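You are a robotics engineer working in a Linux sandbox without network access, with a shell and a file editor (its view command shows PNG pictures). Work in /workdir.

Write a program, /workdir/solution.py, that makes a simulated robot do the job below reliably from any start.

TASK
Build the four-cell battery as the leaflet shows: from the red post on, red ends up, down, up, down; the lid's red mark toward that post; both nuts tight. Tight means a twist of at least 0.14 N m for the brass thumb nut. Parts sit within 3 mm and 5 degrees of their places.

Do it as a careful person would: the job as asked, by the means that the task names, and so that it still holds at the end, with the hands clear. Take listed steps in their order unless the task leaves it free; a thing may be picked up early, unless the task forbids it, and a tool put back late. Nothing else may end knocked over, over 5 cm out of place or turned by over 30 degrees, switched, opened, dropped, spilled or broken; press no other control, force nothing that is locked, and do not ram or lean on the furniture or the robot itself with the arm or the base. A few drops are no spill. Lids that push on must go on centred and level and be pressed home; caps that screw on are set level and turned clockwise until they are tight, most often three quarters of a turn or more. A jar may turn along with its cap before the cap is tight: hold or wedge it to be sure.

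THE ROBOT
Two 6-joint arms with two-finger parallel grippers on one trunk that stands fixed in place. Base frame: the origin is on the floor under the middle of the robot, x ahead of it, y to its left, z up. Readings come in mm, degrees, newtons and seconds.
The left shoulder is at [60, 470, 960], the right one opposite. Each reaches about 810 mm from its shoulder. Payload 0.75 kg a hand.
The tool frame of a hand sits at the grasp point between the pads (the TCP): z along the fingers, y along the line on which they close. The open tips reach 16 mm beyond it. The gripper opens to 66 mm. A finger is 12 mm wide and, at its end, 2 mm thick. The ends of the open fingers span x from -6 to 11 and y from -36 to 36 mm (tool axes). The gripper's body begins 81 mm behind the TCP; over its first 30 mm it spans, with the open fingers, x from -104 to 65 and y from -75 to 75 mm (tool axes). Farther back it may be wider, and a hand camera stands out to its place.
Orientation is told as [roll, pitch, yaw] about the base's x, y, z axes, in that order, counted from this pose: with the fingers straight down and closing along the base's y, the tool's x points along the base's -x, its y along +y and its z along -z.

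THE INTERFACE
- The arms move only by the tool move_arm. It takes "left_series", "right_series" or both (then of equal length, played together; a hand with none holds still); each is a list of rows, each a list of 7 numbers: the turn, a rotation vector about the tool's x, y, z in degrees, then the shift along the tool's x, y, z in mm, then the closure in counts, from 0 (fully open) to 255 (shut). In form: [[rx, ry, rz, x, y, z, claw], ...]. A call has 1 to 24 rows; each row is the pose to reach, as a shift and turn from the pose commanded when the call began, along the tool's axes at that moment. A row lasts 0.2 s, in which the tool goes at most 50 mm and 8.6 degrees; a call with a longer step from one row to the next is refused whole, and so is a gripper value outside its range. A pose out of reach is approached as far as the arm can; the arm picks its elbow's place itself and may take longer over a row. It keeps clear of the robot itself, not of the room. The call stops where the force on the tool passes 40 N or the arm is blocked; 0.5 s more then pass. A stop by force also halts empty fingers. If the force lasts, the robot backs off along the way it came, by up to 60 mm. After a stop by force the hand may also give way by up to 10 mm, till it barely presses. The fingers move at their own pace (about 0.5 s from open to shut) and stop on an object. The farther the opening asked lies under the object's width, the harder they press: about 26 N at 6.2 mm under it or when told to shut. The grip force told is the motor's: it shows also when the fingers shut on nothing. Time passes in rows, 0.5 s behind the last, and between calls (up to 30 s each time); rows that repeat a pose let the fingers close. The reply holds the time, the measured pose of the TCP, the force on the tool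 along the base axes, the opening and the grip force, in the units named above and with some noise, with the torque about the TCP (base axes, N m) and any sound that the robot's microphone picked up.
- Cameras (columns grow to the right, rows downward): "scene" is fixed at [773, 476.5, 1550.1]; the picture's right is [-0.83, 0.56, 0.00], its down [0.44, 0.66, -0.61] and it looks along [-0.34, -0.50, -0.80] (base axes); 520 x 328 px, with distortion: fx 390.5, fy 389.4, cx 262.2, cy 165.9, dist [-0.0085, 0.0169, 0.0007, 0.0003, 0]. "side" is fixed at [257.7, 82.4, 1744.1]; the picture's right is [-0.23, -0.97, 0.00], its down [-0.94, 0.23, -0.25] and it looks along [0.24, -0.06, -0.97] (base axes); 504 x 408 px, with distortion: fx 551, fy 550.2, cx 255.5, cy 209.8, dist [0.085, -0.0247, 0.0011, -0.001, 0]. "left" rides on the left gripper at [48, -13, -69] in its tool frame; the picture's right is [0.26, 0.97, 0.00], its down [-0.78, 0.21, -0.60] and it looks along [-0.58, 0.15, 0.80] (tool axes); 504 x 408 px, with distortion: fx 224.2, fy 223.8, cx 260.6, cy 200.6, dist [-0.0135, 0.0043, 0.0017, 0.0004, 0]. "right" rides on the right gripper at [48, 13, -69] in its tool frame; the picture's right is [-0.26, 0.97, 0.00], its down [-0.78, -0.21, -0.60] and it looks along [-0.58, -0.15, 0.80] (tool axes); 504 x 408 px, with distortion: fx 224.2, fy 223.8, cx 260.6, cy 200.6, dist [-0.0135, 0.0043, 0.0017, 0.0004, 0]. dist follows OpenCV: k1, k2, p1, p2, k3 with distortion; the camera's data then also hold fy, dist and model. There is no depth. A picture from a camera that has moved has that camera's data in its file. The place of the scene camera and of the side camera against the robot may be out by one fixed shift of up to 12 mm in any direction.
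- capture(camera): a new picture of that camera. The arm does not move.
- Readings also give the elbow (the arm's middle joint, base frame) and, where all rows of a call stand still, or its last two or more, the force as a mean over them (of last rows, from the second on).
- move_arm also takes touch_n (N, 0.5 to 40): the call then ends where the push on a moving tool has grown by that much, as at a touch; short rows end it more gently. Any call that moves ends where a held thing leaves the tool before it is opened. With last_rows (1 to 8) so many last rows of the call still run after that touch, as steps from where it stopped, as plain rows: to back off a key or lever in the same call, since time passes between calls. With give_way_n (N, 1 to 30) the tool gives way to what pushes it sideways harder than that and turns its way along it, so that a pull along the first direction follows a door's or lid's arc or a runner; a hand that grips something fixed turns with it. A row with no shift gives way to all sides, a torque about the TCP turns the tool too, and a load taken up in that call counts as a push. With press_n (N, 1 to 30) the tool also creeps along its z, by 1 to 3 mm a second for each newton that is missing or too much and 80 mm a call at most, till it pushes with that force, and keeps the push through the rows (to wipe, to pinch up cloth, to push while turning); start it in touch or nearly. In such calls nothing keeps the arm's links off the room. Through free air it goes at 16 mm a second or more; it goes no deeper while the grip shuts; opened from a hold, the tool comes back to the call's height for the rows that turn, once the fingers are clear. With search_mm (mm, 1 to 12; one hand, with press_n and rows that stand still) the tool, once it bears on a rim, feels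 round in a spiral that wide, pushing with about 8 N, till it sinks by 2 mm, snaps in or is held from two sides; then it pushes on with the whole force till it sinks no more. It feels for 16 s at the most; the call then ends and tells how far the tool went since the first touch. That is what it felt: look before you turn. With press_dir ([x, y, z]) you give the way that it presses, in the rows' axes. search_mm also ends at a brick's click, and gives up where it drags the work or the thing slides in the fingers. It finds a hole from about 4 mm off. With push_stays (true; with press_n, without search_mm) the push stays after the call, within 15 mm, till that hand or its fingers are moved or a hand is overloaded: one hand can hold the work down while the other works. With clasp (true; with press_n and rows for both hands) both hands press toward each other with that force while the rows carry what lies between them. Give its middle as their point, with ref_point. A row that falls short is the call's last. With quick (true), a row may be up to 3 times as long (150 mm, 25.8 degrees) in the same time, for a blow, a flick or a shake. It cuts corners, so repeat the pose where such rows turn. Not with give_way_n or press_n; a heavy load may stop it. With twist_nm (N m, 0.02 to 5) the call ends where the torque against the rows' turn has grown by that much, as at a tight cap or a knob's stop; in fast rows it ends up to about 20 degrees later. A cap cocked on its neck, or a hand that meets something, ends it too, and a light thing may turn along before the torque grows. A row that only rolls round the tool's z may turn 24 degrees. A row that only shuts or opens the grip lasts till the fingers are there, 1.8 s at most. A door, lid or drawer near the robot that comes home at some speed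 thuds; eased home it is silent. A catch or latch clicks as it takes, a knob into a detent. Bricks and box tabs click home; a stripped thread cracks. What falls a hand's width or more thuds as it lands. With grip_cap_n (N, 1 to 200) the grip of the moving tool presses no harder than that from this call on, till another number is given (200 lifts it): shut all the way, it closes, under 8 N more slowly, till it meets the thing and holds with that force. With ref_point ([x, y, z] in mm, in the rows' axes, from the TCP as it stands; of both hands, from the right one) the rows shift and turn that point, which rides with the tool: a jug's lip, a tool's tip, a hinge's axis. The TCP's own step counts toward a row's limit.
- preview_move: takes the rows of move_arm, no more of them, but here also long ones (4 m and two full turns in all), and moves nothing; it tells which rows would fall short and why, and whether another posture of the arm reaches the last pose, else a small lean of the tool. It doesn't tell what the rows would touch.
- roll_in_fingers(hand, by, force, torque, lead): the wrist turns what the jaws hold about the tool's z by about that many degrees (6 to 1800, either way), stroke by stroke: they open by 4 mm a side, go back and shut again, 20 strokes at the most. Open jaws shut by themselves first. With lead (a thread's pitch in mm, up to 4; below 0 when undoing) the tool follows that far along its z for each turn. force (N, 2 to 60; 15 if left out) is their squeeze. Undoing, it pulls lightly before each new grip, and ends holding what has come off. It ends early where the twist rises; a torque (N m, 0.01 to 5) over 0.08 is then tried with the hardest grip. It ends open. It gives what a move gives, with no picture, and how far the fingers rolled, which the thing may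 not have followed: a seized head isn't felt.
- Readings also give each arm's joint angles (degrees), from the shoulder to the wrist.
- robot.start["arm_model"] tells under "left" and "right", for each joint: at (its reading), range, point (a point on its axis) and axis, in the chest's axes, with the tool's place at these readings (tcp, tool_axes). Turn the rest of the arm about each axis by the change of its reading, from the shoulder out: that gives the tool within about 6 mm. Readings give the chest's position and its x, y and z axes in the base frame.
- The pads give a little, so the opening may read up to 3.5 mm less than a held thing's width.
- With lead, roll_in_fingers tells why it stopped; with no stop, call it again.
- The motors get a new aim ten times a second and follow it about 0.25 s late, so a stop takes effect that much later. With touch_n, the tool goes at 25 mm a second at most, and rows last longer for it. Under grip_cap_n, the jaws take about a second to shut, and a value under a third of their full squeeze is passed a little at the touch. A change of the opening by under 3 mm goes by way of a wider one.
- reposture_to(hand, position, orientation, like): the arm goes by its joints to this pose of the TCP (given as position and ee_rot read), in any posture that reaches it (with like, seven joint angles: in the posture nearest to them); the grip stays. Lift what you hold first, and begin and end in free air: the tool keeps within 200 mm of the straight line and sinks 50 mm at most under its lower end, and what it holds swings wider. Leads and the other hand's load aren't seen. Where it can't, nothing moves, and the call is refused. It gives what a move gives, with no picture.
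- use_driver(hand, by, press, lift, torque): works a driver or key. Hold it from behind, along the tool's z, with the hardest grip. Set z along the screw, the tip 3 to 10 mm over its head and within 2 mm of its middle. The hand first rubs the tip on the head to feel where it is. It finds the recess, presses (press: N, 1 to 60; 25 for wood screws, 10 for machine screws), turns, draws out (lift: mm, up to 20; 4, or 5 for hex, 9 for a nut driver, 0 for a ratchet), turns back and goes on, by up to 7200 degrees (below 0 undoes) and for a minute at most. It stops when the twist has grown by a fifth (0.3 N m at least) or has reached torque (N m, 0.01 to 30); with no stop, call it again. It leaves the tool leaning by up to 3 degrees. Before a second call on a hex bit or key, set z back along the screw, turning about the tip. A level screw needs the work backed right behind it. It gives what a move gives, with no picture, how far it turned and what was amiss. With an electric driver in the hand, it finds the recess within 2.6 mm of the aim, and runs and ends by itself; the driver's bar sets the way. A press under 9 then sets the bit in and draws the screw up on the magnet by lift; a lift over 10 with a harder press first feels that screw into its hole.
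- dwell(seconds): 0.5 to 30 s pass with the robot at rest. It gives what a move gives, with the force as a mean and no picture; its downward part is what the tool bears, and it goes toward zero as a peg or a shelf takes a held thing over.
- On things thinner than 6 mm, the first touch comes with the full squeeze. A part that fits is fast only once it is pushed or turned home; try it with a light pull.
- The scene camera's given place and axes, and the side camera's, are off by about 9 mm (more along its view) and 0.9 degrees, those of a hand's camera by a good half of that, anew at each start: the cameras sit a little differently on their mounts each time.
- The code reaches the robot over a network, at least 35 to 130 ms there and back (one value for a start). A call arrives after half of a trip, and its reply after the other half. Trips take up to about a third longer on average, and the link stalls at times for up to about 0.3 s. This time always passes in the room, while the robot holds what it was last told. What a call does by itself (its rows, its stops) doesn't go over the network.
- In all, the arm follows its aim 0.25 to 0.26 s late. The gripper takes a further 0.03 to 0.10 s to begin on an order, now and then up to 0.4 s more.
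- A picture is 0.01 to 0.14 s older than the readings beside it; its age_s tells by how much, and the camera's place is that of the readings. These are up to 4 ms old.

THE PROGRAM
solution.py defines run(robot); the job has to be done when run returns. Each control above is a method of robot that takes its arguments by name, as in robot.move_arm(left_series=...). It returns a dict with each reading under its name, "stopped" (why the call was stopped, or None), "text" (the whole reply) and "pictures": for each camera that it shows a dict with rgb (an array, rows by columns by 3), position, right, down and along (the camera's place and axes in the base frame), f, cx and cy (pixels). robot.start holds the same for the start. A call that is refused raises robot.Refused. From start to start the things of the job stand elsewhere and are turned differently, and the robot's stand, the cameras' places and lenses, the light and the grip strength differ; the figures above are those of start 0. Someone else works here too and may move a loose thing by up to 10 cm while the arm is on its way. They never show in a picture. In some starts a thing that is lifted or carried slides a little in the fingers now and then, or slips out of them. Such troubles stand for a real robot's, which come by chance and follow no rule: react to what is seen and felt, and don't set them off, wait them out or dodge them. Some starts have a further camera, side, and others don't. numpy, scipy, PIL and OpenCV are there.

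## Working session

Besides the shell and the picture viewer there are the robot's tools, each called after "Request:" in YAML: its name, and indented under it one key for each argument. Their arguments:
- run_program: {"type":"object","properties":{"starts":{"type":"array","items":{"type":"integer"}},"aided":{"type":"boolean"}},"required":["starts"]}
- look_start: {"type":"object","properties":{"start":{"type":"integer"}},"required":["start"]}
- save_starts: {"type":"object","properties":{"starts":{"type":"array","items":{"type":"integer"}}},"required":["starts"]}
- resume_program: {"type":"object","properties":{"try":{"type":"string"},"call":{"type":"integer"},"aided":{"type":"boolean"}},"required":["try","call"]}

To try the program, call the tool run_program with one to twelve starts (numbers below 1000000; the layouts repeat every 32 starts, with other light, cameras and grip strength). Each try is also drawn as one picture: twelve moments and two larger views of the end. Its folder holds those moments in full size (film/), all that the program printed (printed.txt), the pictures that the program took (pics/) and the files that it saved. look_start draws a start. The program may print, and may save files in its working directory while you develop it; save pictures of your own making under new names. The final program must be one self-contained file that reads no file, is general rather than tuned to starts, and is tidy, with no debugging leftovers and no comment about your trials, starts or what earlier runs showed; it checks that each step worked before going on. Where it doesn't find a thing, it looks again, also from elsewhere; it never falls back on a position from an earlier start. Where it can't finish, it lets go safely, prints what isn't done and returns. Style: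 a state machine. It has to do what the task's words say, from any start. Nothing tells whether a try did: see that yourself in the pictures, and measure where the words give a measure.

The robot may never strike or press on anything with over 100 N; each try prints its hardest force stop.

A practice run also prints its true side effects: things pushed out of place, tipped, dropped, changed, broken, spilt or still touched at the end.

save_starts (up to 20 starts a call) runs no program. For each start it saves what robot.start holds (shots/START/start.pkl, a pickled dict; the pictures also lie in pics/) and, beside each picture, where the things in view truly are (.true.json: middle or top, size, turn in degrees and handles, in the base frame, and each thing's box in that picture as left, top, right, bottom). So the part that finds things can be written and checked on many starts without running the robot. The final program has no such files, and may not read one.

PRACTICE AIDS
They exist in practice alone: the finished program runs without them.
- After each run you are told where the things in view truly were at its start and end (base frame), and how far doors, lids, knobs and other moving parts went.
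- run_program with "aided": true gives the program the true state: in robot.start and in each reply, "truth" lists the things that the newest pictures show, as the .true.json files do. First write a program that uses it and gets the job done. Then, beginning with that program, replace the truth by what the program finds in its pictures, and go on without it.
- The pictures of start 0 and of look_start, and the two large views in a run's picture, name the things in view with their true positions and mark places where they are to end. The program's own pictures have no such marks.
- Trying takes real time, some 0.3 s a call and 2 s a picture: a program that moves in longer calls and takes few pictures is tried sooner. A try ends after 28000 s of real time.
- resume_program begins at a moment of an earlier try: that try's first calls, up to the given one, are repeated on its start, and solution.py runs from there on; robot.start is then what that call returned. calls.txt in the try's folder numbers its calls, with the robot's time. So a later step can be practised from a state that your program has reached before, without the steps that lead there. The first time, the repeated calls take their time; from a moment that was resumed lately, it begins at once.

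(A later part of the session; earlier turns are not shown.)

```bash
cd /workdir; cat $(ls -d runs/*_start1 | tail -1)/out.txt
```

```text
== cell 1 left 20@90 call 20
  fit22 0.76/84 [-0.2  0.1  0.3 -0.5 -0.   0.1]
  fit25 0.78/77 [-0.1  0.2  0.1 -0.1 -0.  -0. ]
  fit29 0.71/65 [-0.1 -0.3  1.4  0.5 -0.  -0.2]
 handover
  fit31 0.73/66 [-0.4  0.5  0.8  1.6  1.5 -0.1]
  fit34 0.67/65 [ 1.5  0.1  0.7 -0.9 -0.7  0.7]
  fit36 0.75/79 [-0.1 -0.2  0.3 -0.2 -0.3 -0.2]
  fit46 0.75/104 [-0.3 -0.5  0.7 -1.7 -1.8 -0.7]
  fit51 0.68/96 [ 0.2  0.3 -0.3 -0.4  0.1 -0. ]
  fit52 0.69/61 [ 0.2  1.  -0.7 -0.9  0.3  0. ]
  fit54 0.67/95 [ 0.1 -0.3  0.3  0.3 -0.  -0. ]
  fit55 0.70/55 [-0.1  0.3 -0.3 -0.4  0.   0. ]
    hover [-0.3 -0.3 16.2 -0.2 -0.2 -0. ] 44@-98 right
    low want 10.2 [-0.2 -0.   9.3 -0.2  0.1  0. ]
    low want 3.3 [-0.2  0.1  2.2 -0.2  0.1  0. ]
    low want 0.5 [0.  0.5 1.9 0.1 0.2 0. ]
    low want 0.5 [0.1 0.5 1.9 0.1 0.2 0. ]
    low want 0.5 [0.1 0.5 1.8 0.1 0.2 0. ]
    low want 0.5 [0.2 0.6 1.8 0.1 0.2 0. ]
    low want 0.5 [ 0.6  0.9  2.   0.3  0.2 -0. ]
    low want 0.5 [ 0.7  0.8  2.   0.3  0.2 -0. ]
    low want 0.5 [ 0.6  0.8  2.   0.3  0.1 -0. ]
    low want 0.5 [ 0.6  0.8  2.2  0.3  0.1 -0. ]
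    low want 0.5 [ 0.5  0.7  2.3  0.3  0.1 -0. ]
    rub want 1.8 [ 0.2  0.2  2.2 -0.5 -0.2  0. ]
    rub want 1.8 [ 0.6  0.4  2.2 -0.4 -0.5 -0. ]
    rub want 1.8 [ 0.2 -0.   2.  -0.5 -0.4 -0. ]
    rub want 1.8 [ 0.2  0.1  2.  -0.4 -0.3  0. ]
  fit73 0.62/90 [ 0.1 -0.3  0.3  0.1 -0.2 -0. ]
  fit74 0.58/49 [-0.1  0.2 -0.2 -0.3 -0.1  0. ]
  fit76 0.73/104 [ 0.  -0.4  0.2  0.3  0.2 -0. ]
  fit77 0.67/58 [-0.1  0.3 -0.2 -0.4  0.  -0. ]
    hover [ 0.4  0.4 17.4 -0.  -0.2 -0. ] 44@-96 right
    low want 11.4 [-0.1 -0.3 11.4 -0.2 -0.   0. ]
    low want 5.4 [ 0.1 -0.3  5.8 -0.2  0.   0. ]
    low want 0.5 [ 0.   0.   2.  -0.2  0.2  0. ]
    low want 0.5 [ 0.1  0.1  2.  -0.1  0.1  0. ]
    low want 0.5 [ 0.1  0.2  2.  -0.1  0.1  0. ]
    low want 0.5 [0.3 0.3 1.9 0.  0.1 0. ]
    low want 0.5 [0.4 0.5 1.9 0.  0.1 0. ]
    low want 0.5 [0.5 0.5 1.9 0.  0.1 0. ]
    low want 0.5 [0.5 0.5 1.9 0.  0.1 0. ]
    low want 0.5 [0.5 0.5 1.9 0.  0.1 0. ]
    low want 0.5 [0.9 0.7 1.8 0.2 0.1 0. ]
    low want 0.5 [ 0.7  0.8  1.9  0.2  0.  -0. ]
    low want 0.5 [ 0.7  0.7  2.   0.1 -0.  -0. ]
    low want 0.5 [ 0.8  0.7  1.8  0.3 -0.1 -0. ]
    low want 0.5 [ 0.8  0.7  1.8  0.2 -0.  -0. ]
    low want 0.5 [0.5 0.9 1.6 0.2 0.1 0. ]
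    low want 0.5 [ 0.3  0.5  1.7 -0.   0.   0. ]
    low want 0.5 [0.8 0.6 1.7 0.1 0.1 0. ]
    low want 0.5 [ 0.5  0.4  1.8 -0.1 -0.1 -0. ]
    low want 0.5 [ 0.8  0.6  1.7  0.  -0.1 -0. ]
    low want 0.5 [0.8 0.6 1.8 0.1 0.1 0. ]
    low want 0.5 [ 0.8  0.6  1.7  0.1 -0.1 -0. ]
    low want 0.5 [0.6 0.4 1.7 0.  0.  0. ]
    low want 0.5 [ 0.6  0.5  1.7  0.1  0.  -0. ]
    low want 0.5 [0.6 0.6 1.7 0.1 0.1 0. ]
    low want 0.5 [ 0.6  0.8  1.7  0.2 -0.1 -0. ]
    low want 0.5 [ 0.6  0.8  1.6  0.2 -0.  -0. ]
    low want 0.5 [0.3 0.5 1.6 0.  0.2 0. ]
    low want 0.5 [ 0.3  0.6  1.7  0.1 -0.1 -0. ]
    low want 0.5 [ 0.3  0.6  1.7  0.2  0.  -0. ]
    low want 0.5 [ 0.4  0.7  1.6  0.3  0.1 -0. ]
    low want 0.5 [0.4 0.7 1.6 0.3 0.1 0. ]
    low want 0.5 [ 0.2  0.6  1.7  0.1  0.  -0. ]
    low want 0.5 [0.  0.5 1.7 0.1 0.1 0. ]
    low want 0.5 [0.  0.5 1.6 0.1 0.1 0. ]
    low want 0.5 [0.  0.6 1.6 0.1 0.1 0. ]
    low want 0.5 [0.  0.7 1.6 0.2 0.2 0. ]
    low want 0.5 [0.1 0.7 1.5 0.2 0.2 0. ]
    low want 0.5 [0.2 0.8 1.6 0.1 0.2 0. ]
    low want 0.5 [ 0.1  0.4  1.6 -0.   0.1  0. ]
    low want 0.5 [0.6 0.6 1.6 0.1 0.1 0. ]
    low want 0.5 [0.6 0.7 1.6 0.1 0.1 0. ]
    low want 0.5 [ 0.3  0.4  1.7 -0.1  0.   0. ]
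    low want 0.5 [ 0.6  0.8  1.6  0.2 -0.  -0. ]
    low want 0.5 [0.9 0.8 1.5 0.3 0.2 0. ]
    low want 0.5 [0.6 0.7 1.7 0.2 0.1 0. ]
    low want 0.5 [ 0.4  0.6  1.8  0.2  0.1 -0. ]
    low want 0.5 [ 0.4  0.6  1.7  0.   0.  -0. ]
    low want 0.5 [ 0.8  0.7  1.7  0.1 -0.  -0. ]
    low want 0.5 [0.8 0.6 1.7 0.2 0.1 0. ]
    low want 0.5 [ 0.4  0.4  1.8 -0.1  0.1  0. ]
    low want 0.5 [ 0.4  0.9  2.2  0.1 -0.2 -0. ]
    low want 0.5 [ 0.3  0.7  1.8  0.2  0.  -0. ]
    low want 0.5 [ 0.4  0.8  1.8  0.2  0.  -0. ]
    low want 0.5 [0.5 0.9 1.7 0.2 0.1 0. ]
    low want 0.5 [0.4 0.8 1.8 0.1 0.2 0. ]
    low want 0.5 [0.3 0.5 1.8 0.  0.1 0. ]
    low want 0.5 [0.5 0.6 1.8 0.  0.  0. ]
    low want 0.5 [0.4 0.7 1.8 0.  0.1 0. ]
    low want 0.5 [0.4 0.6 1.8 0.  0.1 0. ]
    low want 0.5 [0.4 0.6 1.9 0.  0.2 0. ]
    low want 0.5 [0.9 0.9 1.7 0.2 0.1 0. ]
    low want 0.5 [0.5 0.8 1.8 0.  0.1 0. ]
    low want 0.5 [0.5 0.6 1.9 0.  0.  0. ]
    low want 0.5 [0.7 0.9 1.8 0.2 0.1 0. ]
    low want 0.5 [0.6 0.7 1.9 0.1 0.1 0. ]
    low want 0.5 [ 0.4  0.6  1.9 -0.  -0.  -0. ]
    low want 0.5 [ 0.7  0.6  1.8 -0.   0.1  0. ]
    low want 0.5 [0.7 0.4 1.8 0.  0.4 0. ]
    low want 0.5 [0.5 0.5 1.8 0.2 0.1 0. ]
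    low want 0.5 [ 0.6  0.6  1.7  0.4 -0.1 -0. ]
    low want 0.5 [ 0.6  0.6  1.7  0.3  0.1 -0. ]
    low want 0.5 [0.5 0.5 1.7 0.3 0.2 0. ]
    low want 0.5 [0.2 0.3 1.7 0.1 0.2 0. ]
    low want 0.5 [0.3 0.3 1.6 0.2 0.3 0. ]
    low want 0.5 [-0.1  0.3  1.8 -0.1  0.2  0. ]
    low want 0.5 [ 0.4  0.7  1.7  0.2 -0.1 -0. ]
    low want 0.5 [ 0.3  0.6  1.7  0.2 -0.  -0. ]
    low want 0.5 [ 0.3  0.6  1.7  0.2  0.  -0. ]
    low want 0.5 [ 0.3  0.6  1.7  0.2  0.  -0. ]
    low want 0.5 [ 0.3  0.6  1.7  0.2  0.  -0. ]
    low want 0.5 [ 0.4  0.7  1.7  0.2  0.  -0. ]
    low want 0.5 [ 0.4  0.7  1.7  0.2  0.  -0. ]
    low want 0.5 [ 0.4  0.7  1.7  0.2  0.  -0. ]
    low want 0.5 [ 0.4  0.7  1.7  0.2  0.  -0. ]
    low want 0.5 [ 0.4  0.8  1.7  0.2  0.  -0. ]
    low want 0.5 [ 0.4  0.8  1.7  0.2  0.  -0. ]
    low want 0.5 [ 0.4  0.8  1.7  0.2  0.  -0. ]
    low want 0.5 [ 0.4  0.8  1.7  0.2  0.  -0. ]
    low want 0.5 [ 0.4  0.9  1.7  0.2  0.  -0. ]
    low want 0.5 [0.3 0.8 1.6 0.2 0.3 0. ]
    low want 0.5 [0.4 0.8 1.8 0.  0.2 0. ]
    low want 0.5 [ 0.2  0.6  1.8 -0.1  0.2  0. ]
    low want 0.5 [ 0.5  0.7  1.7  0.2  0.1 -0. ]
    low want 0.5 [0.5 0.7 1.7 0.2 0.1 0. ]
    low want 0.5 [ 0.4  0.6  1.7  0.1  0.  -0. ]
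    low want 0.5 [0.4 0.4 1.7 0.1 0.1 0. ]
    low want 0.5 [0.4 0.6 1.7 0.1 0.1 0. ]
    low want 0.5 [ 0.4  0.7  1.7  0.2  0.1 -0. ]
    low want 0.5 [ 0.5  0.7  1.7  0.2  0.1 -0. ]
    low want 0.5 [0.5 0.6 1.6 0.1 0.2 0. ]
    low want 0.5 [ 0.3  0.7  1.8 -0.   0.1  0. ]
    low want 0.5 [ 0.4  0.6  1.8 -0.   0.1  0. ]
    low want 0.5 [0.4 0.9 1.7 0.  0.1 0. ]
    low want 0.5 [0.4 1.  1.6 0.3 0.2 0. ]
    low want 0.5 [ 0.1  0.6  1.8  0.1  0.  -0. ]
    low want 0.5 [-0.1  0.5  1.7  0.1  0.1  0. ]
    low want 0.5 [-0.1  0.5  1.7  0.1  0.1  0. ]
    low want 0.5 [0.  0.6 1.7 0.1 0.2 0. ]
    low want 0.5 [0.1 0.7 1.6 0.1 0.1 0. ]
    low want 0.5 [0.2 0.8 1.6 0.1 0.1 0. ]
    low want 0.5 [0.1 0.8 1.7 0.1 0.1 0. ]
    low want 0.5 [0.1 0.8 1.7 0.1 0.1 0. ]
    low want 0.5 [0.7 1.3 1.6 0.2 0.2 0. ]
    low want 0.5 [ 0.7  1.4  1.6  0.   0.  -0. ]
    low want 0.5 [ 0.6  1.1  1.7 -0.   0.1  0. ]
    low want 0.5 [ 0.5  0.9  1.8 -0.1  0.   0. ]
    low want 0.5 [ 0.5  0.4  1.9 -0.2 -0.   0. ]
    low want 0.5 [ 0.6  0.5  1.7  0.   0.  -0. ]
    low want 0.5 [0.7 0.4 1.7 0.  0.  0. ]
    low want 0.5 [0.8 0.5 1.7 0.1 0.2 0. ]
    low want 0.5 [ 0.7  0.5  1.8 -0.   0.1  0. ]
    low want 0.5 [ 0.5  0.4  1.9 -0.2  0.1  0. ]
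    low want 0.5 [0.5 0.8 1.7 0.  0.  0. ]
    low want 0.5 [ 0.7  0.9  1.8  0.2 -0.1 -0. ]
    low want 0.5 [ 0.8  0.9  1.7  0.3  0.  -0. ]
    low want 0.5 [ 0.3  0.5  1.8 -0.1  0.1  0. ]
    low want 0.5 [0.4 0.4 1.7 0.  0.1 0. ]
    low want 0.5 [0.6 0.5 1.7 0.1 0.2 0. ]
    low want 0.5 [ 0.6  0.8  1.7  0.2  0.1 -0. ]
    low want 0.5 [ 0.4  0.5  1.8 -0.  -0.  -0. ]
    low want 0.5 [ 0.4  0.7  1.7  0.1  0.  -0. ]
    low want 0.5 [ 0.4  0.6  1.7  0.2  0.1 -0. ]
    low want 0.5 [0.6 0.7 1.6 0.2 0.2 0. ]
    low want 0.5 [0.7 0.8 1.8 0.1 0.1 0. ]
    low want 0.5 [ 0.6  0.5  1.8 -0.   0.1  0. ]
    low want 0.5 [ 0.8  1.1  1.6  0.2 -0.  -0. ]
    low want 0.5 [ 0.6  0.8  1.8  0.  -0.  -0. ]
    low want 0.5 [0.6 0.6 1.8 0.1 0.2 0. ]
    low want 0.5 [ 0.4  1.2  1.7  0.2 -0.1 -0. ]
    low want 0.5 [ 0.3  1.   1.7  0.1 -0.  -0. ]
    low want 0.5 [0.4 0.9 1.7 0.3 0.1 0. ]
    low want 0.5 [ 0.6  1.2  1.7  0.2  0.  -0. ]
    low want 0.5 [ 0.5  0.9  1.8  0.1 -0.1 -0. ]
    low want 0.5 [ 0.5  0.7  1.7  0.2  0.  -0. ]
    low want 0.5 [0.7 0.8 1.7 0.3 0.2 0. ]
    low want 0.5 [0.4 0.5 1.8 0.1 0.2 0. ]
    low want 0.5 [0.4 0.5 1.9 0.1 0.1 0. ]
    low want 0.5 [0.7 0.8 1.7 0.2 0.3 0. ]
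    low want 0.5 [0.5 0.6 1.8 0.  0.3 0. ]
    low want 0.5 [0.3 0.8 2.  0.  0.2 0. ]
    low want 0.5 [0.8 1.2 2.3 0.1 0.1 0. ]
    low want 0.5 [0.8 1.1 2.3 0.2 0.1 0. ]
    low want 0.5 [0.9 1.  2.1 0.1 0.2 0. ]
    low want 0.5 [ 0.7  0.9  2.1 -0.1  0.1  0. ]
    low want 0.5 [0.7 0.8 2.  0.1 0.1 0. ]
    low want 0.5 [ 0.4  0.5  1.8 -0.   0.2  0. ]
    low want 0.5 [ 0.8  0.9  1.9 -0.  -0.  -0. ]
    low want 0.5 [0.6 0.7 1.8 0.1 0.2 0. ]
    low want 0.5 [ 0.6  1.4  2.   0.1 -0.2 -0. ]
    low want 0.5 [ 0.9  1.   2.   0.2 -0.2 -0. ]
    low want 0.5 [ 0.9  1.   1.8  0.4 -0.  -0. ]
    low want 0.5 [ 0.3  0.   1.9 -0.1  0.2  0. ]
    low want 0.5 [ 0.3  1.1  1.8  0.4 -0.  -0. ]
    low want 0.5 [0.2 0.9 1.5 0.1 0.3 0. ]
    low want 0.5 [ 0.2  0.5  1.9 -0.1  0.2  0. ]
    low want 0.5 [ 0.3  0.5  1.9 -0.   0.1  0. ]
    low want 0.5 [0.3 0.5 1.8 0.  0.1 0. ]
    low want 0.5 [0.4 0.5 1.8 0.  0.2 0. ]
    low want 0.5 [0.5 0.6 1.8 0.  0.2 0. ]
    low want 0.5 [ 0.6  1.   2.1  0.2  0.  -0. ]
    low want 0.5 [0.5 0.8 1.7 0.2 0.1 0. ]
    low want 0.5 [0.5 0.6 1.7 0.2 0.2 0. ]
    low want 0.5 [ 0.7  0.6  1.8  0.  -0.1 -0. ]
    low want 0.5 [ 0.7  0.7  1.8  0.2 -0.1 -0. ]
    low want 0.5 [ 0.9  0.7  1.7  0.2  0.1 -0. ]
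    low want 0.5 [ 0.8  0.7  1.8  0.2 -0.  -0. ]
    low want 0.5 [ 0.5  0.3  1.9 -0.  -0.1 -0. ]
    low want 0.5 [ 0.5  0.5  1.9  0.1 -0.1 -0. ]
    low want 0.5 [ 0.6  0.6  1.8  0.2 -0.1 -0. ]
    low want 0.5 [ 0.7  0.6  1.8  0.2 -0.1 -0. ]
    low want 0.5 [ 0.7  0.6  1.8  0.2  0.1 -0. ]
    low want 0.5 [ 0.8  0.6  1.8  0.2  0.1 -0. ]
    low want 0.5 [0.9 0.7 1.8 0.1 0.1 0. ]
    low want 0.5 [ 0.7  0.8  1.9 -0.   0.   0. ]
    low want 0.5 [ 0.7  0.7  1.9  0.  -0.2 -0. ]
    low want 0.5 [ 0.7  0.8  1.8  0.2 -0.1 -0. ]
    low want 0.5 [ 0.8  0.7  1.7  0.2  0.  -0. ]
    low want 0.5 [0.8 0.6 1.7 0.2 0.2 0. ]
    low want 0.5 [ 0.6  0.4  1.9 -0.   0.   0. ]
    low want 0.5 [ 0.8  0.7  1.8  0.4  0.  -0. ]
    low want 0.5 [0.6 0.6 1.7 0.3 0.2 0. ]
    low want 0.5 [0.6 0.4 1.8 0.  0.  0. ]
    low want 0.5 [ 0.5  0.5  1.9  0.  -0.  -0. ]
    low want 0.5 [ 0.5  0.5  1.8  0.   0.  -0. ]
    low want 0.5 [ 0.6  0.5  1.8  0.   0.  -0. ]
    low want 0.5 [ 0.7  0.9  1.8  0.2 -0.1 -0. ]
    low want 0.5 [ 0.6  0.9  1.7  0.3  0.1 -0. ]
    low want 0.5 [ 0.7  1.1  1.8  0.1  0.1 -0. ]
    low want 0.5 [0.5 1.  2.1 0.  0.  0. ]
    low want 0.5 [ 0.7  0.7  1.8  0.1 -0.1 -0. ]
    low want 0.5 [0.8 0.7 1.8 0.2 0.1 0. ]
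    low want 0.5 [0.9 0.9 1.8 0.2 0.1 0. ]
    low want 0.5 [0.5 0.3 1.9 0.  0.1 0. ]
    low want 0.5 [ 0.8  0.7  1.7  0.1  0.  -0. ]
    low want 0.5 [0.7 0.5 1.7 0.1 0.3 0. ]
    low want 0.5 [ 0.8  1.1  1.8 -0.  -0.2 -0. ]
    low want 0.5 [0.4 0.3 1.8 0.1 0.1 0. ]
    low want 0.5 [ 0.7  0.7  1.8  0.  -0.  -0. ]
    low want 0.5 [ 0.8  0.7  1.7  0.1  0.  -0. ]
    low want 0.5 [1.  0.8 1.7 0.2 0.1 0. ]
    low want 0.5 [0.8 0.5 1.7 0.  0.1 0. ]
    low want 0.5 [ 0.8  0.6  1.9 -0.  -0.1 -0. ]
    low want 0.5 [0.8 0.8 1.6 0.2 0.2 0. ]
    low want 0.5 [0.7 0.3 1.7 0.1 0.2 0. ]
    low want 0.5 [0.7 0.3 1.9 0.1 0.2 0. ]
    low want 0.5 [0.7 0.5 1.7 0.1 0.1 0. ]
    low want 0.5 [ 0.7  0.5  1.7  0.1  0.  -0. ]
    low want 0.5 [ 0.8  0.8  2.   0.2 -0.2 -0. ]
    low want 0.5 [ 0.8  0.9  1.7  0.2 -0.2 -0. ]
    low want 0.5 [ 0.7  0.8  1.6  0.2 -0.1 -0. ]
    low want 0.5 [ 0.8  0.9  1.7  0.4 -0.1 -0. ]
    low want 0.5 [0.6 0.5 1.5 0.2 0.2 0. ]
    low want 0.5 [0.5 0.5 1.7 0.  0.1 0. ]
    low want 0.5 [ 0.1  1.1  1.8  0.3  0.  -0. ]
    low want 0.5 [ 0.1  1.   1.6  0.3 -0.  -0. ]
    low want 0.5 [ 0.2  1.   1.7  0.4 -0.  -0. ]
    low want 0.5 [ 0.3  1.   1.6  0.4  0.1 -0. ]
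    low want 0.5 [-0.1  0.5  1.5  0.2  0.3  0. ]
    low want 0.5 [0.2 0.7 1.5 0.2 0.2 0. ]
    low want 0.5 [0.2 0.8 1.5 0.2 0.2 0. ]
    low want 0.5 [ 0.3  1.   1.6  0.2 -0.  -0. ]
    low want 0.5 [ 0.4  1.1  1.6  0.3 -0.1 -0. ]
    low want 0.5 [ 0.5  1.   1.6  0.3 -0.1 -0. ]
    low want 0.5 [ 0.5  1.1  1.6  0.3 -0.1 -0. ]
    low want 0.5 [ 0.5  1.   1.5  0.3  0.1 -0. ]
    low want 0.5 [ 0.4  1.   1.6  0.1 -0.1 -0. ]
    low want 0.5 [0.4 0.4 1.5 0.3 0.2 0. ]
    low want 0.5 [0.4 0.3 1.6 0.1 0.2 0. ]
    low want 0.5 [ 0.5  0.8  1.8  0.2 -0.  -0. ]
    low want 0.5 [0.5 0.8 1.4 0.1 0.1 0. ]
    low want 0.5 [ 0.5  0.9  1.6  0.3 -0.  -0. ]
    low want 0.5 [0.  0.4 1.5 0.2 0.2 0. ]
    low want 0.5 [0.4 0.3 1.5 0.2 0.1 0. ]
    low want 0.5 [ 0.5  0.5  1.6  0.2  0.  -0. ]
    low want 0.5 [ 0.5  0.5  1.6  0.2  0.  -0. ]
    low want 0.5 [ 0.5  0.6  1.6  0.2  0.  -0. ]
    low want 0.5 [ 0.5  0.6  1.6  0.2  0.  -0. ]
    low want 0.5 [ 0.5  0.6  1.6  0.2  0.  -0. ]
    low want 0.5 [ 0.5  0.7  1.6  0.2  0.  -0. ]
    low want 0.5 [ 0.5  0.7  1.6  0.2  0.  -0. ]
    low want 0.5 [ 0.5  0.6  1.6  0.1 -0.  -0. ]
    low want 0.5 [ 0.5  0.6  1.6  0.1 -0.  -0. ]
    low want 0.5 [ 0.5  0.7  1.6  0.1 -0.  -0. ]
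    low want 0.5 [ 0.5  0.7  1.6  0.1 -0.  -0. ]
    low want 0.5 [ 0.5  0.7  1.6  0.1 -0.  -0. ]
    low want 0.5 [ 0.5  0.7  1.6  0.1 -0.  -0. ]
    low want 0.5 [ 0.5  0.7  1.6  0.1 -0.  -0. ]
    low want 0.5 [ 0.5  0.8  1.6  0.1 -0.  -0. ]
    low want 0.5 [0.5 0.6 1.5 0.1 0.2 0. ]
    low want 0.5 [ 0.3  0.6  1.7 -0.1 -0.   0. ]
    low want 0.5 [ 0.5  0.6  1.5  0.3  0.1 -0. ]
    low want 0.5 [0.4 0.3 1.5 0.1 0.3 0. ]
    low want 0.5 [0.4 0.3 1.4 0.1 0.3 0. ]
    low want 0.5 [ 0.4  0.8  1.7  0.3  0.  -0. ]
    low want 0.5 [ 0.3  0.7  1.5  0.2  0.1 -0. ]
    low want 0.5 [ 0.4  0.7  1.5  0.2  0.  -0. ]
    low want 0.5 [ 0.5  0.7  1.5  0.2  0.  -0. ]
    low want 0.5 [ 0.5  0.7  1.5  0.2  0.  -0. ]
    low want 0.5 [ 0.5  0.8  1.5  0.2  0.  -0. ]
    low want 0.5 [ 0.5  0.8  1.5  0.2  0.  -0. ]
    low want 0.5 [ 0.4  0.7  1.5  0.2  0.  -0. ]
    low want 0.5 [ 0.6  0.7  1.5  0.3 -0.  -0. ]
    low want 0.5 [ 0.4  0.7  1.6  0.2 -0.  -0. ]
    low want 0.5 [ 0.5  0.8  1.6  0.2 -0.1 -0. ]
    low want 0.5 [ 0.5  0.8  1.5  0.2 -0.1 -0. ]
    low want 0.5 [ 0.4  0.8  1.5  0.2 -0.1 -0. ]
    low want 0.5 [ 0.4  0.8  1.5  0.2 -0.1 -0. ]
    low want 0.5 [ 0.4  0.8  1.5  0.2 -0.1 -0. ]
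    low want 0.5 [ 0.4  0.8  1.5  0.2 -0.1 -0. ]
    low want 0.5 [ 0.4  0.9  1.6  0.3 -0.1 -0. ]
    low want 0.5 [ 0.5  0.8  1.6  0.5 -0.  -0. ]
    low want 0.5 [ 0.4  0.8  1.5  0.3  0.1 -0. ]
    low want 0.5 [ 0.5  0.9  1.5  0.4  0.  -0. ]
    low want 0.5 [0.4 0.7 1.5 0.3 0.1 0. ]
    low want 0.5 [ 0.4  0.6  1.6  0.2 -0.1 -0. ]
    low want 0.5 [ 0.2  0.6  1.7  0.2 -0.  -0. ]
< truncated lines 323-366 >
...1  0.  -0. ]
    low want 0.5 [0.4 0.2 1.5 0.2 0.2 0. ]
    low want 0.5 [0.5 0.2 1.6 0.1 0.1 0. ]
    low want 0.5 [ 0.6  0.3  1.5  0.1  0.  -0. ]
    low want 0.5 [ 0.7  0.3  1.5  0.1  0.  -0. ]
    low want 0.5 [ 0.7  0.3  1.5  0.1  0.  -0. ]
    low want 0.5 [ 0.7  0.3  1.5  0.1  0.  -0. ]
    low want 0.5 [ 0.7  0.4  1.5  0.1  0.  -0. ]
    low want 0.5 [ 0.7  0.4  1.5  0.1  0.  -0. ]
    low want 0.5 [ 0.8  0.4  1.5  0.1  0.  -0. ]
    low want 0.5 [0.7 0.2 1.4 0.  0.1 0. ]
    low want 0.5 [0.7 0.2 1.6 0.  0.1 0. ]
    low want 0.5 [ 0.7  0.5  1.6  0.1 -0.  -0. ]
    low want 0.5 [ 0.8  0.6  1.6  0.1  0.  -0. ]
    low want 0.5 [ 0.6  0.7  1.6  0.1 -0.1 -0. ]
    low want 0.5 [ 0.7  0.8  1.5  0.2 -0.1 -0. ]
    low want 0.5 [ 0.7  0.9  1.5  0.3 -0.1 -0. ]
    low want 0.5 [0.3 0.4 1.5 0.1 0.1 0. ]
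    low want 0.5 [0.5 0.4 1.5 0.1 0.1 0. ]
    low want 0.5 [0.5 0.4 1.5 0.1 0.1 0. ]
    low want 0.5 [0.5 0.4 1.5 0.1 0.1 0. ]
    low want 0.5 [0.5 0.4 1.5 0.1 0.1 0. ]
    low want 0.5 [0.5 0.5 1.5 0.1 0.1 0. ]
    low want 0.5 [0.6 0.5 1.5 0.1 0.1 0. ]
    low want 0.5 [0.6 0.5 1.5 0.1 0.1 0. ]
    low want 0.5 [0.6 0.5 1.5 0.1 0.1 0. ]
    low want 0.5 [ 0.6  0.5  1.5  0.   0.  -0. ]
    low want 0.5 [ 0.7  0.7  1.6  0.2  0.  -0. ]
    low want 0.5 [0.8 0.5 1.5 0.2 0.1 0. ]
    low want 0.5 [0.6 0.3 1.5 0.1 0.1 0. ]
    low want 0.5 [ 0.6  0.4  1.5  0.1 -0.  -0. ]
    low want 0.5 [ 0.6  0.5  1.5  0.2 -0.1 -0. ]
    low want 0.5 [ 0.6  0.5  1.5  0.2 -0.1 -0. ]
    low want 0.5 [ 0.6  0.4  1.5  0.2 -0.1 -0. ]
    low want 0.5 [ 0.6  0.4  1.5  0.2 -0.1 -0. ]
    low want 0.5 [ 0.6  0.4  1.5  0.2 -0.  -0. ]
    low want 0.5 [ 0.6  0.4  1.5  0.2 -0.  -0. ]
    low want 0.5 [ 0.6  0.4  1.5  0.2 -0.  -0. ]
    low want 0.5 [ 0.6  0.4  1.5  0.2 -0.  -0. ]
    low want 0.5 [ 0.6  0.4  1.5  0.2 -0.  -0. ]
    low want 0.5 [ 0.5  0.4  1.5  0.2 -0.  -0. ]
    low want 0.5 [ 0.5  0.4  1.5  0.2 -0.  -0. ]
    low want 0.5 [ 0.5  0.4  1.5  0.2 -0.  -0. ]
    low want 0.5 [ 0.5  0.4  1.5  0.2 -0.  -0. ]
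    low want 0.5 [ 0.5  0.4  1.5  0.2 -0.  -0. ]
    low want 0.5 [ 0.5  0.4  1.5  0.2 -0.  -0. ]
    low want 0.5 [ 0.5  0.4  1.5  0.2 -0.  -0. ]
    low want 0.5 [ 0.5  0.4  1.5  0.2 -0.  -0. ]
    low want 0.5 [ 0.5  0.4  1.4  0.2 -0.  -0. ]
    low want 0.5 [ 0.5  0.4  1.4  0.2 -0.  -0. ]
    low want 0.5 [ 0.4  0.4  1.4  0.3  0.  -0. ]
    low want 0.5 [ 0.4  0.4  1.4  0.3  0.  -0. ]
    low want 0.5 [ 0.4  0.4  1.4  0.3  0.  -0. ]
    low want 0.5 [ 0.3  0.4  1.4  0.3  0.  -0. ]
    low want 0.5 [ 0.3  0.4  1.4  0.3  0.  -0. ]
    low want 0.5 [ 0.3  0.4  1.4  0.3  0.  -0. ]
    low want 0.5 [ 0.3  0.4  1.4  0.3  0.  -0. ]
    low want 0.5 [ 0.3  0.4  1.4  0.3  0.  -0. ]
    low want 0.5 [ 0.3  0.4  1.4  0.3  0.  -0. ]
    low want 0.5 [ 0.3  0.4  1.4  0.3  0.  -0. ]
    low want 0.5 [ 0.3  0.4  1.4  0.3  0.  -0. ]
    low want 0.5 [ 0.3  0.4  1.4  0.3  0.  -0. ]
    low want 0.5 [ 0.3  0.4  1.4  0.3  0.  -0. ]
    low want 0.5 [ 0.3  0.4  1.4  0.3  0.  -0. ]
    low want 0.5 [ 0.3  0.4  1.4  0.3  0.  -0. ]
    low want 0.5 [ 0.3  0.4  1.4  0.3  0.1 -0. ]
    low want 0.5 [ 0.4  0.5  1.4  0.3  0.  -0. ]
    low want 0.5 [ 0.5  0.5  1.4  0.3  0.  -0. ]
    low want 0.5 [ 0.5  0.5  1.4  0.3  0.  -0. ]
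    low want 0.5 [ 0.6  0.5  1.4  0.2 -0.  -0. ]
    low want 0.5 [ 0.6  0.5  1.4  0.2 -0.  -0. ]
    low want 0.5 [ 0.6  0.6  1.4  0.2 -0.  -0. ]
    low want 0.5 [ 0.6  0.4  1.4  0.1  0.  -0. ]
    low want 0.5 [ 0.6  0.5  1.5  0.1  0.  -0. ]
    low want 0.5 [ 0.7  0.7  1.5  0.2 -0.1 -0. ]
    low want 0.5 [ 0.6  0.6  1.5  0.2 -0.  -0. ]
    low want 0.5 [ 0.7  0.5  1.5  0.1  0.  -0. ]
    low want 0.5 [ 0.5  0.7  1.6  0.2 -0.2 -0. ]
    low want 0.5 [ 0.8  0.6  1.7  0.3 -0.2 -0. ]
    low want 0.5 [ 0.9  0.9  1.7  0.3  0.  -0. ]
    low want 0.5 [ 0.7  0.6  1.6  0.2 -0.1 -0. ]
    low want 0.5 [ 0.7  0.7  1.8  0.2 -0.1 -0. ]
    low want 0.5 [ 0.7  0.7  1.7  0.4 -0.1 -0. ]
    low want 0.5 [ 0.7  0.7  1.6  0.4 -0.1 -0. ]
    low want 0.5 [ 0.7  0.6  1.5  0.4 -0.1 -0. ]
    low want 0.5 [ 0.7  0.6  1.5  0.3 -0.1 -0. ]
    low want 0.5 [ 0.8  0.5  1.5  0.3  0.  -0. ]
    low want 0.5 [ 0.9  0.7  1.6  0.4 -0.1 -0. ]
    low want 0.5 [ 0.9  0.7  1.5  0.3 -0.1 -0. ]
    low want 0.5 [ 0.9  0.7  1.9  0.1 -0.1 -0. ]
    low want 0.5 [0.8 0.6 1.4 0.1 0.1 0. ]
    low want 0.5 [0.8 0.4 1.6 0.1 0.2 0. ]
    low want 0.5 [0.8 0.2 1.7 0.  0.1 0. ]
    low want 0.5 [ 0.6  0.6  1.7  0.3 -0.2 -0. ]
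    low want 0.5 [0.5 0.2 1.5 0.1 0.2 0. ]
    low want 0.5 [ 0.6  0.4  1.6  0.2  0.  -0. ]
    low want 0.5 [ 0.6  0.4  1.6  0.1 -0.  -0. ]
    low want 0.5 [ 0.6  0.4  1.6  0.1 -0.  -0. ]
    low want 0.5 [ 0.6  0.4  1.6  0.1 -0.  -0. ]
    low want 0.5 [ 0.6  0.4  1.6  0.1 -0.  -0. ]
    low want 0.5 [ 0.6  0.3  1.6  0.1 -0.  -0. ]
    low want 0.5 [ 0.6  0.3  1.6  0.1 -0.  -0. ]
    low want 0.5 [ 0.6  0.3  1.6  0.1 -0.  -0. ]
    low want 0.5 [ 0.7  0.3  1.6  0.1 -0.  -0. ]
    low want 0.5 [ 0.7  0.3  1.6  0.1 -0.  -0. ]
    low want 0.5 [ 0.7  0.3  1.6  0.1 -0.  -0. ]
    low want 0.5 [ 0.7  0.3  1.6  0.1 -0.  -0. ]
    low want 0.5 [ 0.7  0.3  1.6  0.1 -0.  -0. ]
    low want 0.5 [ 0.7  0.3  1.6  0.1 -0.  -0. ]
    low want 0.5 [ 0.7  0.3  1.6  0.1 -0.  -0. ]
    low want 0.5 [ 0.7  0.3  1.6  0.1 -0.  -0. ]
    low want 0.5 [ 0.7  0.3  1.6  0.1 -0.  -0. ]
    low want 0.5 [ 0.7  0.2  1.6  0.1 -0.  -0. ]
    low want 0.5 [ 0.7  0.1  1.6  0.1 -0.  -0. ]
    low want 0.5 [ 0.7  0.1  1.6  0.1 -0.  -0. ]
    low want 0.5 [ 0.7  0.1  1.6  0.1 -0.  -0. ]
    low want 0.5 [ 0.7  0.1  1.6  0.1 -0.  -0. ]
    low want 0.5 [ 0.7  0.1  1.6  0.1 -0.  -0. ]
    low want 0.5 [ 0.7  0.1  1.6  0.1 -0.  -0. ]
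    low want 0.5 [ 0.7  0.1  1.6  0.1 -0.  -0. ]
    low want 0.5 [ 0.7  0.1  1.6  0.1 -0.  -0. ]
    low want 0.5 [ 0.7  0.1  1.6  0.1 -0.  -0. ]
    low want 0.5 [ 0.7  0.1  1.6  0.1 -0.  -0. ]
    low want 0.5 [ 0.7  0.1  1.6  0.1 -0.  -0. ]
    low want 0.5 [ 0.7  0.1  1.6  0.1 -0.  -0. ]
    low want 0.5 [ 0.7  0.1  1.6  0.1 -0.  -0. ]
    low want 0.5 [ 0.7  0.1  1.6  0.1 -0.  -0. ]
    low want 0.5 [ 0.7  0.1  1.6  0.1 -0.  -0. ]
    low want 0.5 [ 0.7  0.1  1.6  0.1 -0.  -0. ]
    low want 0.5 [ 0.7  0.1  1.6  0.1 -0.  -0. ]
    low want 0.5 [ 0.7  0.1  1.6  0.1 -0.  -0. ]
    low want 0.5 [ 0.8  0.1  1.6  0.1 -0.  -0. ]
    low want 0.5 [ 0.8  0.1  1.6  0.1 -0.  -0. ]
    low want 0.5 [ 0.8  0.   1.6  0.1 -0.  -0. ]
    low want 0.5 [ 0.8  0.   1.6  0.1 -0.  -0. ]
    low want 0.5 [ 0.8  0.   1.6  0.1 -0.  -0. ]
    low want 0.5 [ 0.8  0.   1.6  0.1 -0.  -0. ]
    low want 0.5 [ 0.8  0.   1.6  0.1 -0.  -0. ]
    low want 0.5 [ 0.8  0.   1.6  0.1 -0.  -0. ]
    low want 0.5 [ 0.8  0.   1.6  0.1 -0.  -0. ]
    low want 0.5 [ 0.8  0.   1.6  0.1 -0.  -0. ]
    low want 0.5 [ 0.8  0.   1.6  0.1 -0.  -0. ]
    low want 0.5 [ 0.8  0.   1.6  0.1 -0.  -0. ]
    low want 0.5 [ 0.8  0.   1.6  0.1 -0.  -0. ]
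    low want 0.5 [ 0.8  0.   1.6  0.1 -0.  -0. ]
    low want 0.5 [ 0.8  0.   1.6  0.1 -0.  -0. ]
    low want 0.5 [ 0.8  0.   1.6  0.1 -0.  -0. ]
    low want 0.5 [ 0.8  0.   1.6  0.1 -0.  -0. ]
    low want 0.5 [ 0.8  0.   1.6  0.1 -0.  -0. ]
    low want 0.5 [ 0.8  0.   1.6  0.1 -0.  -0. ]
    low want 0.5 [ 0.8  0.   1.6  0.1 -0.  -0. ]
    low want 0.5 [ 0.8  0.   1.6  0.1 -0.  -0. ]
    low want 0.5 [ 0.8  0.   1.6  0.1 -0.  -0. ]
    low want 0.5 [ 0.8  0.   1.6  0.1 -0.  -0. ]
    low want 0.5 [ 0.8  0.   1.6  0.1 -0.  -0. ]
    low want 0.5 [ 0.8  0.   1.6  0.1 -0.  -0. ]
    low want 0.5 [ 0.8  0.   1.6  0.1 -0.  -0. ]
    low want 0.5 [ 0.8  0.   1.6  0.1 -0.  -0. ]
    low want 0.5 [ 0.8  0.   1.6  0.1 -0.  -0. ]
    low want 0.5 [ 0.8  0.   1.6  0.1 -0.  -0. ]
    low want 0.5 [ 0.8  0.   1.6  0.1 -0.  -0. ]
    low want 0.5 [ 0.8  0.   1.6  0.1 -0.  -0. ]
    low want 0.5 [ 0.8  0.   1.6  0.1 -0.  -0. ]
    low want 0.5 [ 0.9  0.2  1.7  0.1 -0.1 -0. ]
    low want 0.5 [ 0.7  0.3  1.6  0.2 -0.  -0. ]
    low want 0.5 [ 0.7  0.2  1.5  0.2 -0.  -0. ]
    low want 0.5 [ 0.7  0.2  1.5  0.3  0.  -0. ]
    low want 0.5 [ 0.7  0.2  1.5  0.3  0.  -0. ]
    low want 0.5 [ 0.7  0.2  1.5  0.3  0.  -0. ]
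    low want 0.5 [ 0.7  0.2  1.5  0.3  0.  -0. ]
    low want 0.5 [ 0.7  0.2  1.5  0.3  0.  -0. ]
    low want 0.5 [ 0.7  0.2  1.5  0.3  0.  -0. ]
    low want 0.5 [ 0.7  0.2  1.5  0.3  0.  -0. ]
    low want 0.5 [ 0.6  0.1  1.5  0.3  0.  -0. ]
    low want 0.5 [ 0.6  0.1  1.5  0.3  0.  -0. ]
    low want 0.5 [ 0.6  0.1  1.5  0.3  0.  -0. ]
    low want 0.5 [ 0.6  0.1  1.5  0.3  0.  -0. ]
    low want 0.5 [ 0.6  0.1  1.5  0.3  0.  -0. ]
    low want 0.5 [ 0.6  0.1  1.5  0.3  0.  -0. ]
    low want 0.5 [ 0.6  0.1  1.5  0.3  0.  -0. ]
    low want 0.5 [ 0.6  0.1  1.5  0.3  0.  -0. ]
    low want 0.5 [ 0.6  0.1  1.5  0.3  0.  -0. ]
    low want 0.5 [ 0.6  0.1  1.5  0.3  0.  -0. ]
    low want 0.5 [ 0.6  0.1  1.5  0.3  0.  -0. ]
    low want 0.5 [ 0.6  0.1  1.5  0.3  0.  -0. ]
    low want 0.5 [ 0.6  0.1  1.5  0.3  0.  -0. ]
    low want 0.5 [ 0.6  0.1  1.5  0.3  0.  -0. ]
    low want 0.5 [ 0.6  0.1  1.5  0.3  0.  -0. ]
    low want 0.5 [ 0.6  0.1  1.5  0.3  0.  -0. ]
    low want 0.5 [ 0.6  0.1  1.5  0.3  0.  -0. ]
    low want 0.5 [ 0.6  0.1  1.5  0.3  0.  -0. ]
    low want 0.5 [ 0.6  0.1  1.5  0.3  0.  -0. ]
    low want 0.5 [ 0.6  0.1  1.5  0.3  0.  -0. ]
    low want 0.5 [ 0.6  0.1  1.5  0.3  0.  -0. ]
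    low want 0.5 [ 0.6 -0.   1.5  0.3  0.  -0. ]
    low want 0.5 [ 0.5 -0.   1.5  0.3  0.  -0. ]
    low want 0.5 [0.7 0.2 1.4 0.2 0.1 0. ]
    low want 0.5 [ 0.9  0.4  1.6  0.2  0.  -0. ]
    low want 0.5 [ 1.   0.4  1.5  0.3 -0.1 -0. ]
    low want 0.5 [ 1.   0.4  1.5  0.3 -0.1 -0. ]
    low want 0.5 [ 1.   0.4  1.5  0.3 -0.1 -0. ]
    low want 0.5 [ 0.8  0.4  1.5  0.2  0.  -0. ]
    low want 0.5 [ 0.8  0.5  1.5  0.2 -0.2 -0. ]
    low want 0.5 [ 0.8  0.4  1.5  0.2 -0.1 -0. ]
    low want 0.5 [ 0.8  0.4  1.5  0.2 -0.1 -0. ]
    low want 0.5 [ 0.8  0.4  1.5  0.2 -0.1 -0. ]
    low want 0.5 [ 0.8  0.4  1.5  0.2 -0.1 -0. ]
    low want 0.5 [ 0.8  0.4  1.5  0.2 -0.2 -0. ]
    low want 0.5 [ 0.8  0.4  1.5  0.2 -0.2 -0. ]
    low want 0.5 [ 0.8  0.4  1.5  0.2 -0.2 -0. ]
    low want 0.5 [ 0.8  0.4  1.5  0.2 -0.2 -0. ]
    low want 0.5 [ 0.8  0.4  1.5  0.2 -0.2 -0. ]
    low want 0.5 [ 0.8  0.3  1.5  0.2 -0.2 -0. ]
    low want 0.5 [ 0.8  0.3  1.5  0.2 -0.2 -0. ]
    low want 0.5 [ 0.8  0.3  1.5  0.2 -0.2 -0. ]
    low want 0.5 [ 0.8  0.3  1.5  0.2 -0.2 -0. ]
    low want 0.5 [ 0.9  0.3  1.4  0.3 -0.2 -0. ]
    low want 0.5 [ 1.2  1.   1.5  0.1 -0.2 -0. ]
    low want 0.5 [ 0.5  0.7  1.4  0.2 -0.2 -0. ]
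    low want 0.5 [ 0.5  0.4  1.3  0.3  0.  -0. ]
    low want 0.5 [-0.1 -0.3  1.2  0.1  0.1  0. ]
  fit634 0.84/81 [-0.2 -0.7  1.8  0.3  0.9 -0. ]
  fit635 0.86/74 [ 0.   0.1 -0.1  0.  -0.2 -0. ]
  SEATED [-0.6 -0.5  1.8  0.3  0.8  0. ] holder [ 0.1 -0.4 -0.1]
checkpoint cell1 637
== cell 2 left 30@90 call 638
  fit641 0.87/103 [-0.2 -0.7 -0.1  0.3  0.   0.5]
  fit645 0.76/103 [ 0.1  0.2  0.   0.1  0.  -0. ]
  fit649 0.82/104 [ 0.2  0.4  1.5  0.9  0.  -0.3]
  fit655 0.53/40 [-0.7  0.1  0.2 -0.4  0.5 -0. ]
  fit656 0.76/58 [ 0.   0.1  0.2  0.4 -0.1 -0. ]
  fit658 0.44/11 [0. 0. 0. 0. 0. 0.]
  fit659 0.84/87 [ 0.2 -0.2 -0.3  0.7 -1.1 -0. ]
    hover [ 0.2 -0.2 16.   0.1 -0.1 -0. ] 60@89 left
    low want 10.0 [ 0.3 -0.1 11.7  0.2  0.1 -0. ]
    low want 5.7 [ 0.4 -0.2  7.1  0.  -0.3 -0. ]
    low want 1.1 [ 0.6  0.3  1.7  0.3  0.2 -0. ]
    low want 0.5 [ 1.1 -0.2  1.5 -0.1 -0.1  0. ]
    low want 0.5 [ 0.9  0.1  1.7  0.  -0.2 -0. ]
    low want 0.5 [ 0.7  0.   1.6 -0.1 -0.4 -0. ]
    low want 0.5 [ 0.7 -0.   1.6  0.1 -0.  -0. ]
    low want 0.5 [ 0.7 -0.   1.7  0.1 -0.1 -0. ]
    low want 0.5 [ 0.7 -0.1  1.6  0.1 -0.1 -0. ]
    low want 0.5 [ 0.9 -0.2  1.6 -0.  -0.1 -0. ]
    low want 0.5 [ 0.8 -0.3  1.9 -0.   0.   0. ]
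    low want 0.5 [ 0.8 -0.3  2.3 -0.  -0.  -0. ]
    low want 0.5 [ 0.7 -0.   1.9  0.1 -0.1 -0. ]
    low want 0.5 [ 0.7 -0.   1.6  0.  -0.2 -0. ]
    low want 0.5 [ 0.7 -0.1  1.6 -0.1 -0.1 -0. ]
    low want 0.5 [ 0.8 -0.2  1.6 -0.1 -0.1 -0. ]
    low want 0.5 [ 0.8 -0.2  1.6 -0.1 -0.1 -0. ]
    low want 0.5 [ 0.7 -0.2  1.6 -0.  -0.1 -0. ]
    low want 0.5 [ 0.7 -0.2  1.6 -0.  -0.  -0. ]
    low want 0.5 [ 0.7 -0.2  1.8  0.1 -0.  -0. ]
    low want 0.5 [ 0.8 -0.4  2.2 -0.1 -0.2 -0. ]
    low want 0.5 [ 0.7 -0.3  1.6 -0.1 -0.2 -0. ]
    low want 0.5 [ 0.8 -0.2  1.5  0.1  0.1  0. ]
    low want 0.5 [ 0.7 -0.3  1.8 -0.   0.   0. ]
    low want 0.5 [ 0.7 -0.6  2.4 -0.   0.   0. ]
    rub want 1.9 [ 0.8 -0.2  1.8  0.7 -0.8 -0. ]
    rub want 1.9 [ 0.3  0.8  1.6  0.4 -0.6 -0. ]
    rub want 1.9 [ 0.   0.4  1.7  0.6 -0.8 -0. ]
    rub want 1.9 [ 0.5  0.5  1.7  0.4 -1.  -0. ]
  fit695 0.28/5 [0. 0. 0. 0. 0. 0.]
  fit696 0.73/85 [-0.9 -0.6  0.4  0.4  0.2  0. ]
  fit699 0.47/9 [ 0.8 -0.2 -0.7  0.1  0.6 -0. ]
  fit700 0.70/82 [ 0.2  0.6  0.4 -0.2 -0.3  0. ]
    hover [-0.1  0.5 16.4  0.   0.2  0. ] 60@88 left
    low want 10.4 [-0.   0.2 10.3  0.  -0.  -0. ]
    low want 4.3 [ 0.1  0.5  3.2  0.1 -0.  -0. ]
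    low want 0.5 [ 0.3 -0.   1.6 -0.1 -0.   0. ]
    low want 0.5 [ 0.6 -0.2  1.5 -0.2  0.1  0. ]
    low want 0.5 [ 0.5 -0.1  1.6 -0.1  0.   0. ]
    low want 0.5 [ 0.5 -0.   1.7  0.   0.   0. ]
    low want 0.5 [ 0.5 -0.1  1.8 -0.  -0.  -0. ]
    low want 0.5 [ 0.5 -0.2  1.6 -0.1 -0.   0. ]
    low want 0.5 [ 0.6 -0.3  1.5 -0.1 -0.1  0. ]
    low want 0.5 [ 0.5 -0.3  1.6 -0.1  0.1  0. ]
    low want 0.5 [ 0.4 -0.2  1.7  0.   0.1  0. ]
    low want 0.5 [ 0.3 -0.4  1.9  0.   0.1  0. ]
    low want 0.5 [ 0.4 -0.2  1.8  0.1  0.  -0. ]
    low want 0.5 [ 0.4 -0.3  1.6  0.1 -0.1 -0. ]
    low want 0.5 [ 0.5 -0.4  1.6 -0.  -0.1 -0. ]
    low want 0.5 [ 0.6 -0.4  1.6  0.   0.   0. ]
    low want 0.5 [ 1.1 -1.   2.8 -0.3 -0.2  0. ]
    rub want 2.3 [ 0.4 -0.2  1.7  0.4 -0.8 -0. ]
    rub want 2.3 [-0.1  0.6  1.6  0.6 -0.6 -0. ]
    rub want 2.3 [ 0.1 -0.2  1.7  0.5 -0.9 -0. ]
    rub want 2.3 [-0.   0.4  1.6  0.7 -0.9 -0. ]
  fit726 0.36/5 [0. 0. 0. 0. 0. 0.]
  fit727 0.69/79 [-0.9 -0.3  0.6 -0.2 -0.9 -0. ]
  fit732 0.28/9 [0. 0. 0. 0. 0. 0.]
  fit733 0.73/83 [-0.5 -0.3  0.2  0.5 -0.5 -0. ]
    hover [ 0.4 -0.3 17.7 -0.1 -0.1  0. ] 61@85 left
    low want 11.7 [ 0.3 -0.  12.2  0.1  0.1 -0. ]
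    low want 6.2 [-0.2  0.4  4.7  0.2  0.  -0. ]
    low want 0.5 [ 0.7 -0.4  2.8 -0.2  0.   0. ]
    rub want 2.3 [-0.3 -0.4  2.8  0.6 -1.1 -0. ]
    rub want 2.3 [-0.4  0.1  2.6  0.6 -0.9 -0. ]
    rub want 2.3 [-0.  -0.6  2.7  0.9 -1.1 -0. ]
    rub want 2.3 [-0.4 -0.2  2.4  0.5 -1.2 -0. ]
Traceback (most recent call last):
  File "solution.py", line 1322, in run
    try: main(R)
         ~~~~^^^
  File "solution.py", line 1387, in main
    part=place(W,seat)
  File "solution.py", line 1381, in place
    eyes=insert(W,part,seat,leave);let_go(arm,part,LEAVE_GAP);part.T=part.like(W.holder.T@seat.T)
  File "solution.py", line 1290, in insert
    raise Trouble(f"the {seat.name} does not go in")
<run_path>.Trouble: the cell 2 does not go in
```

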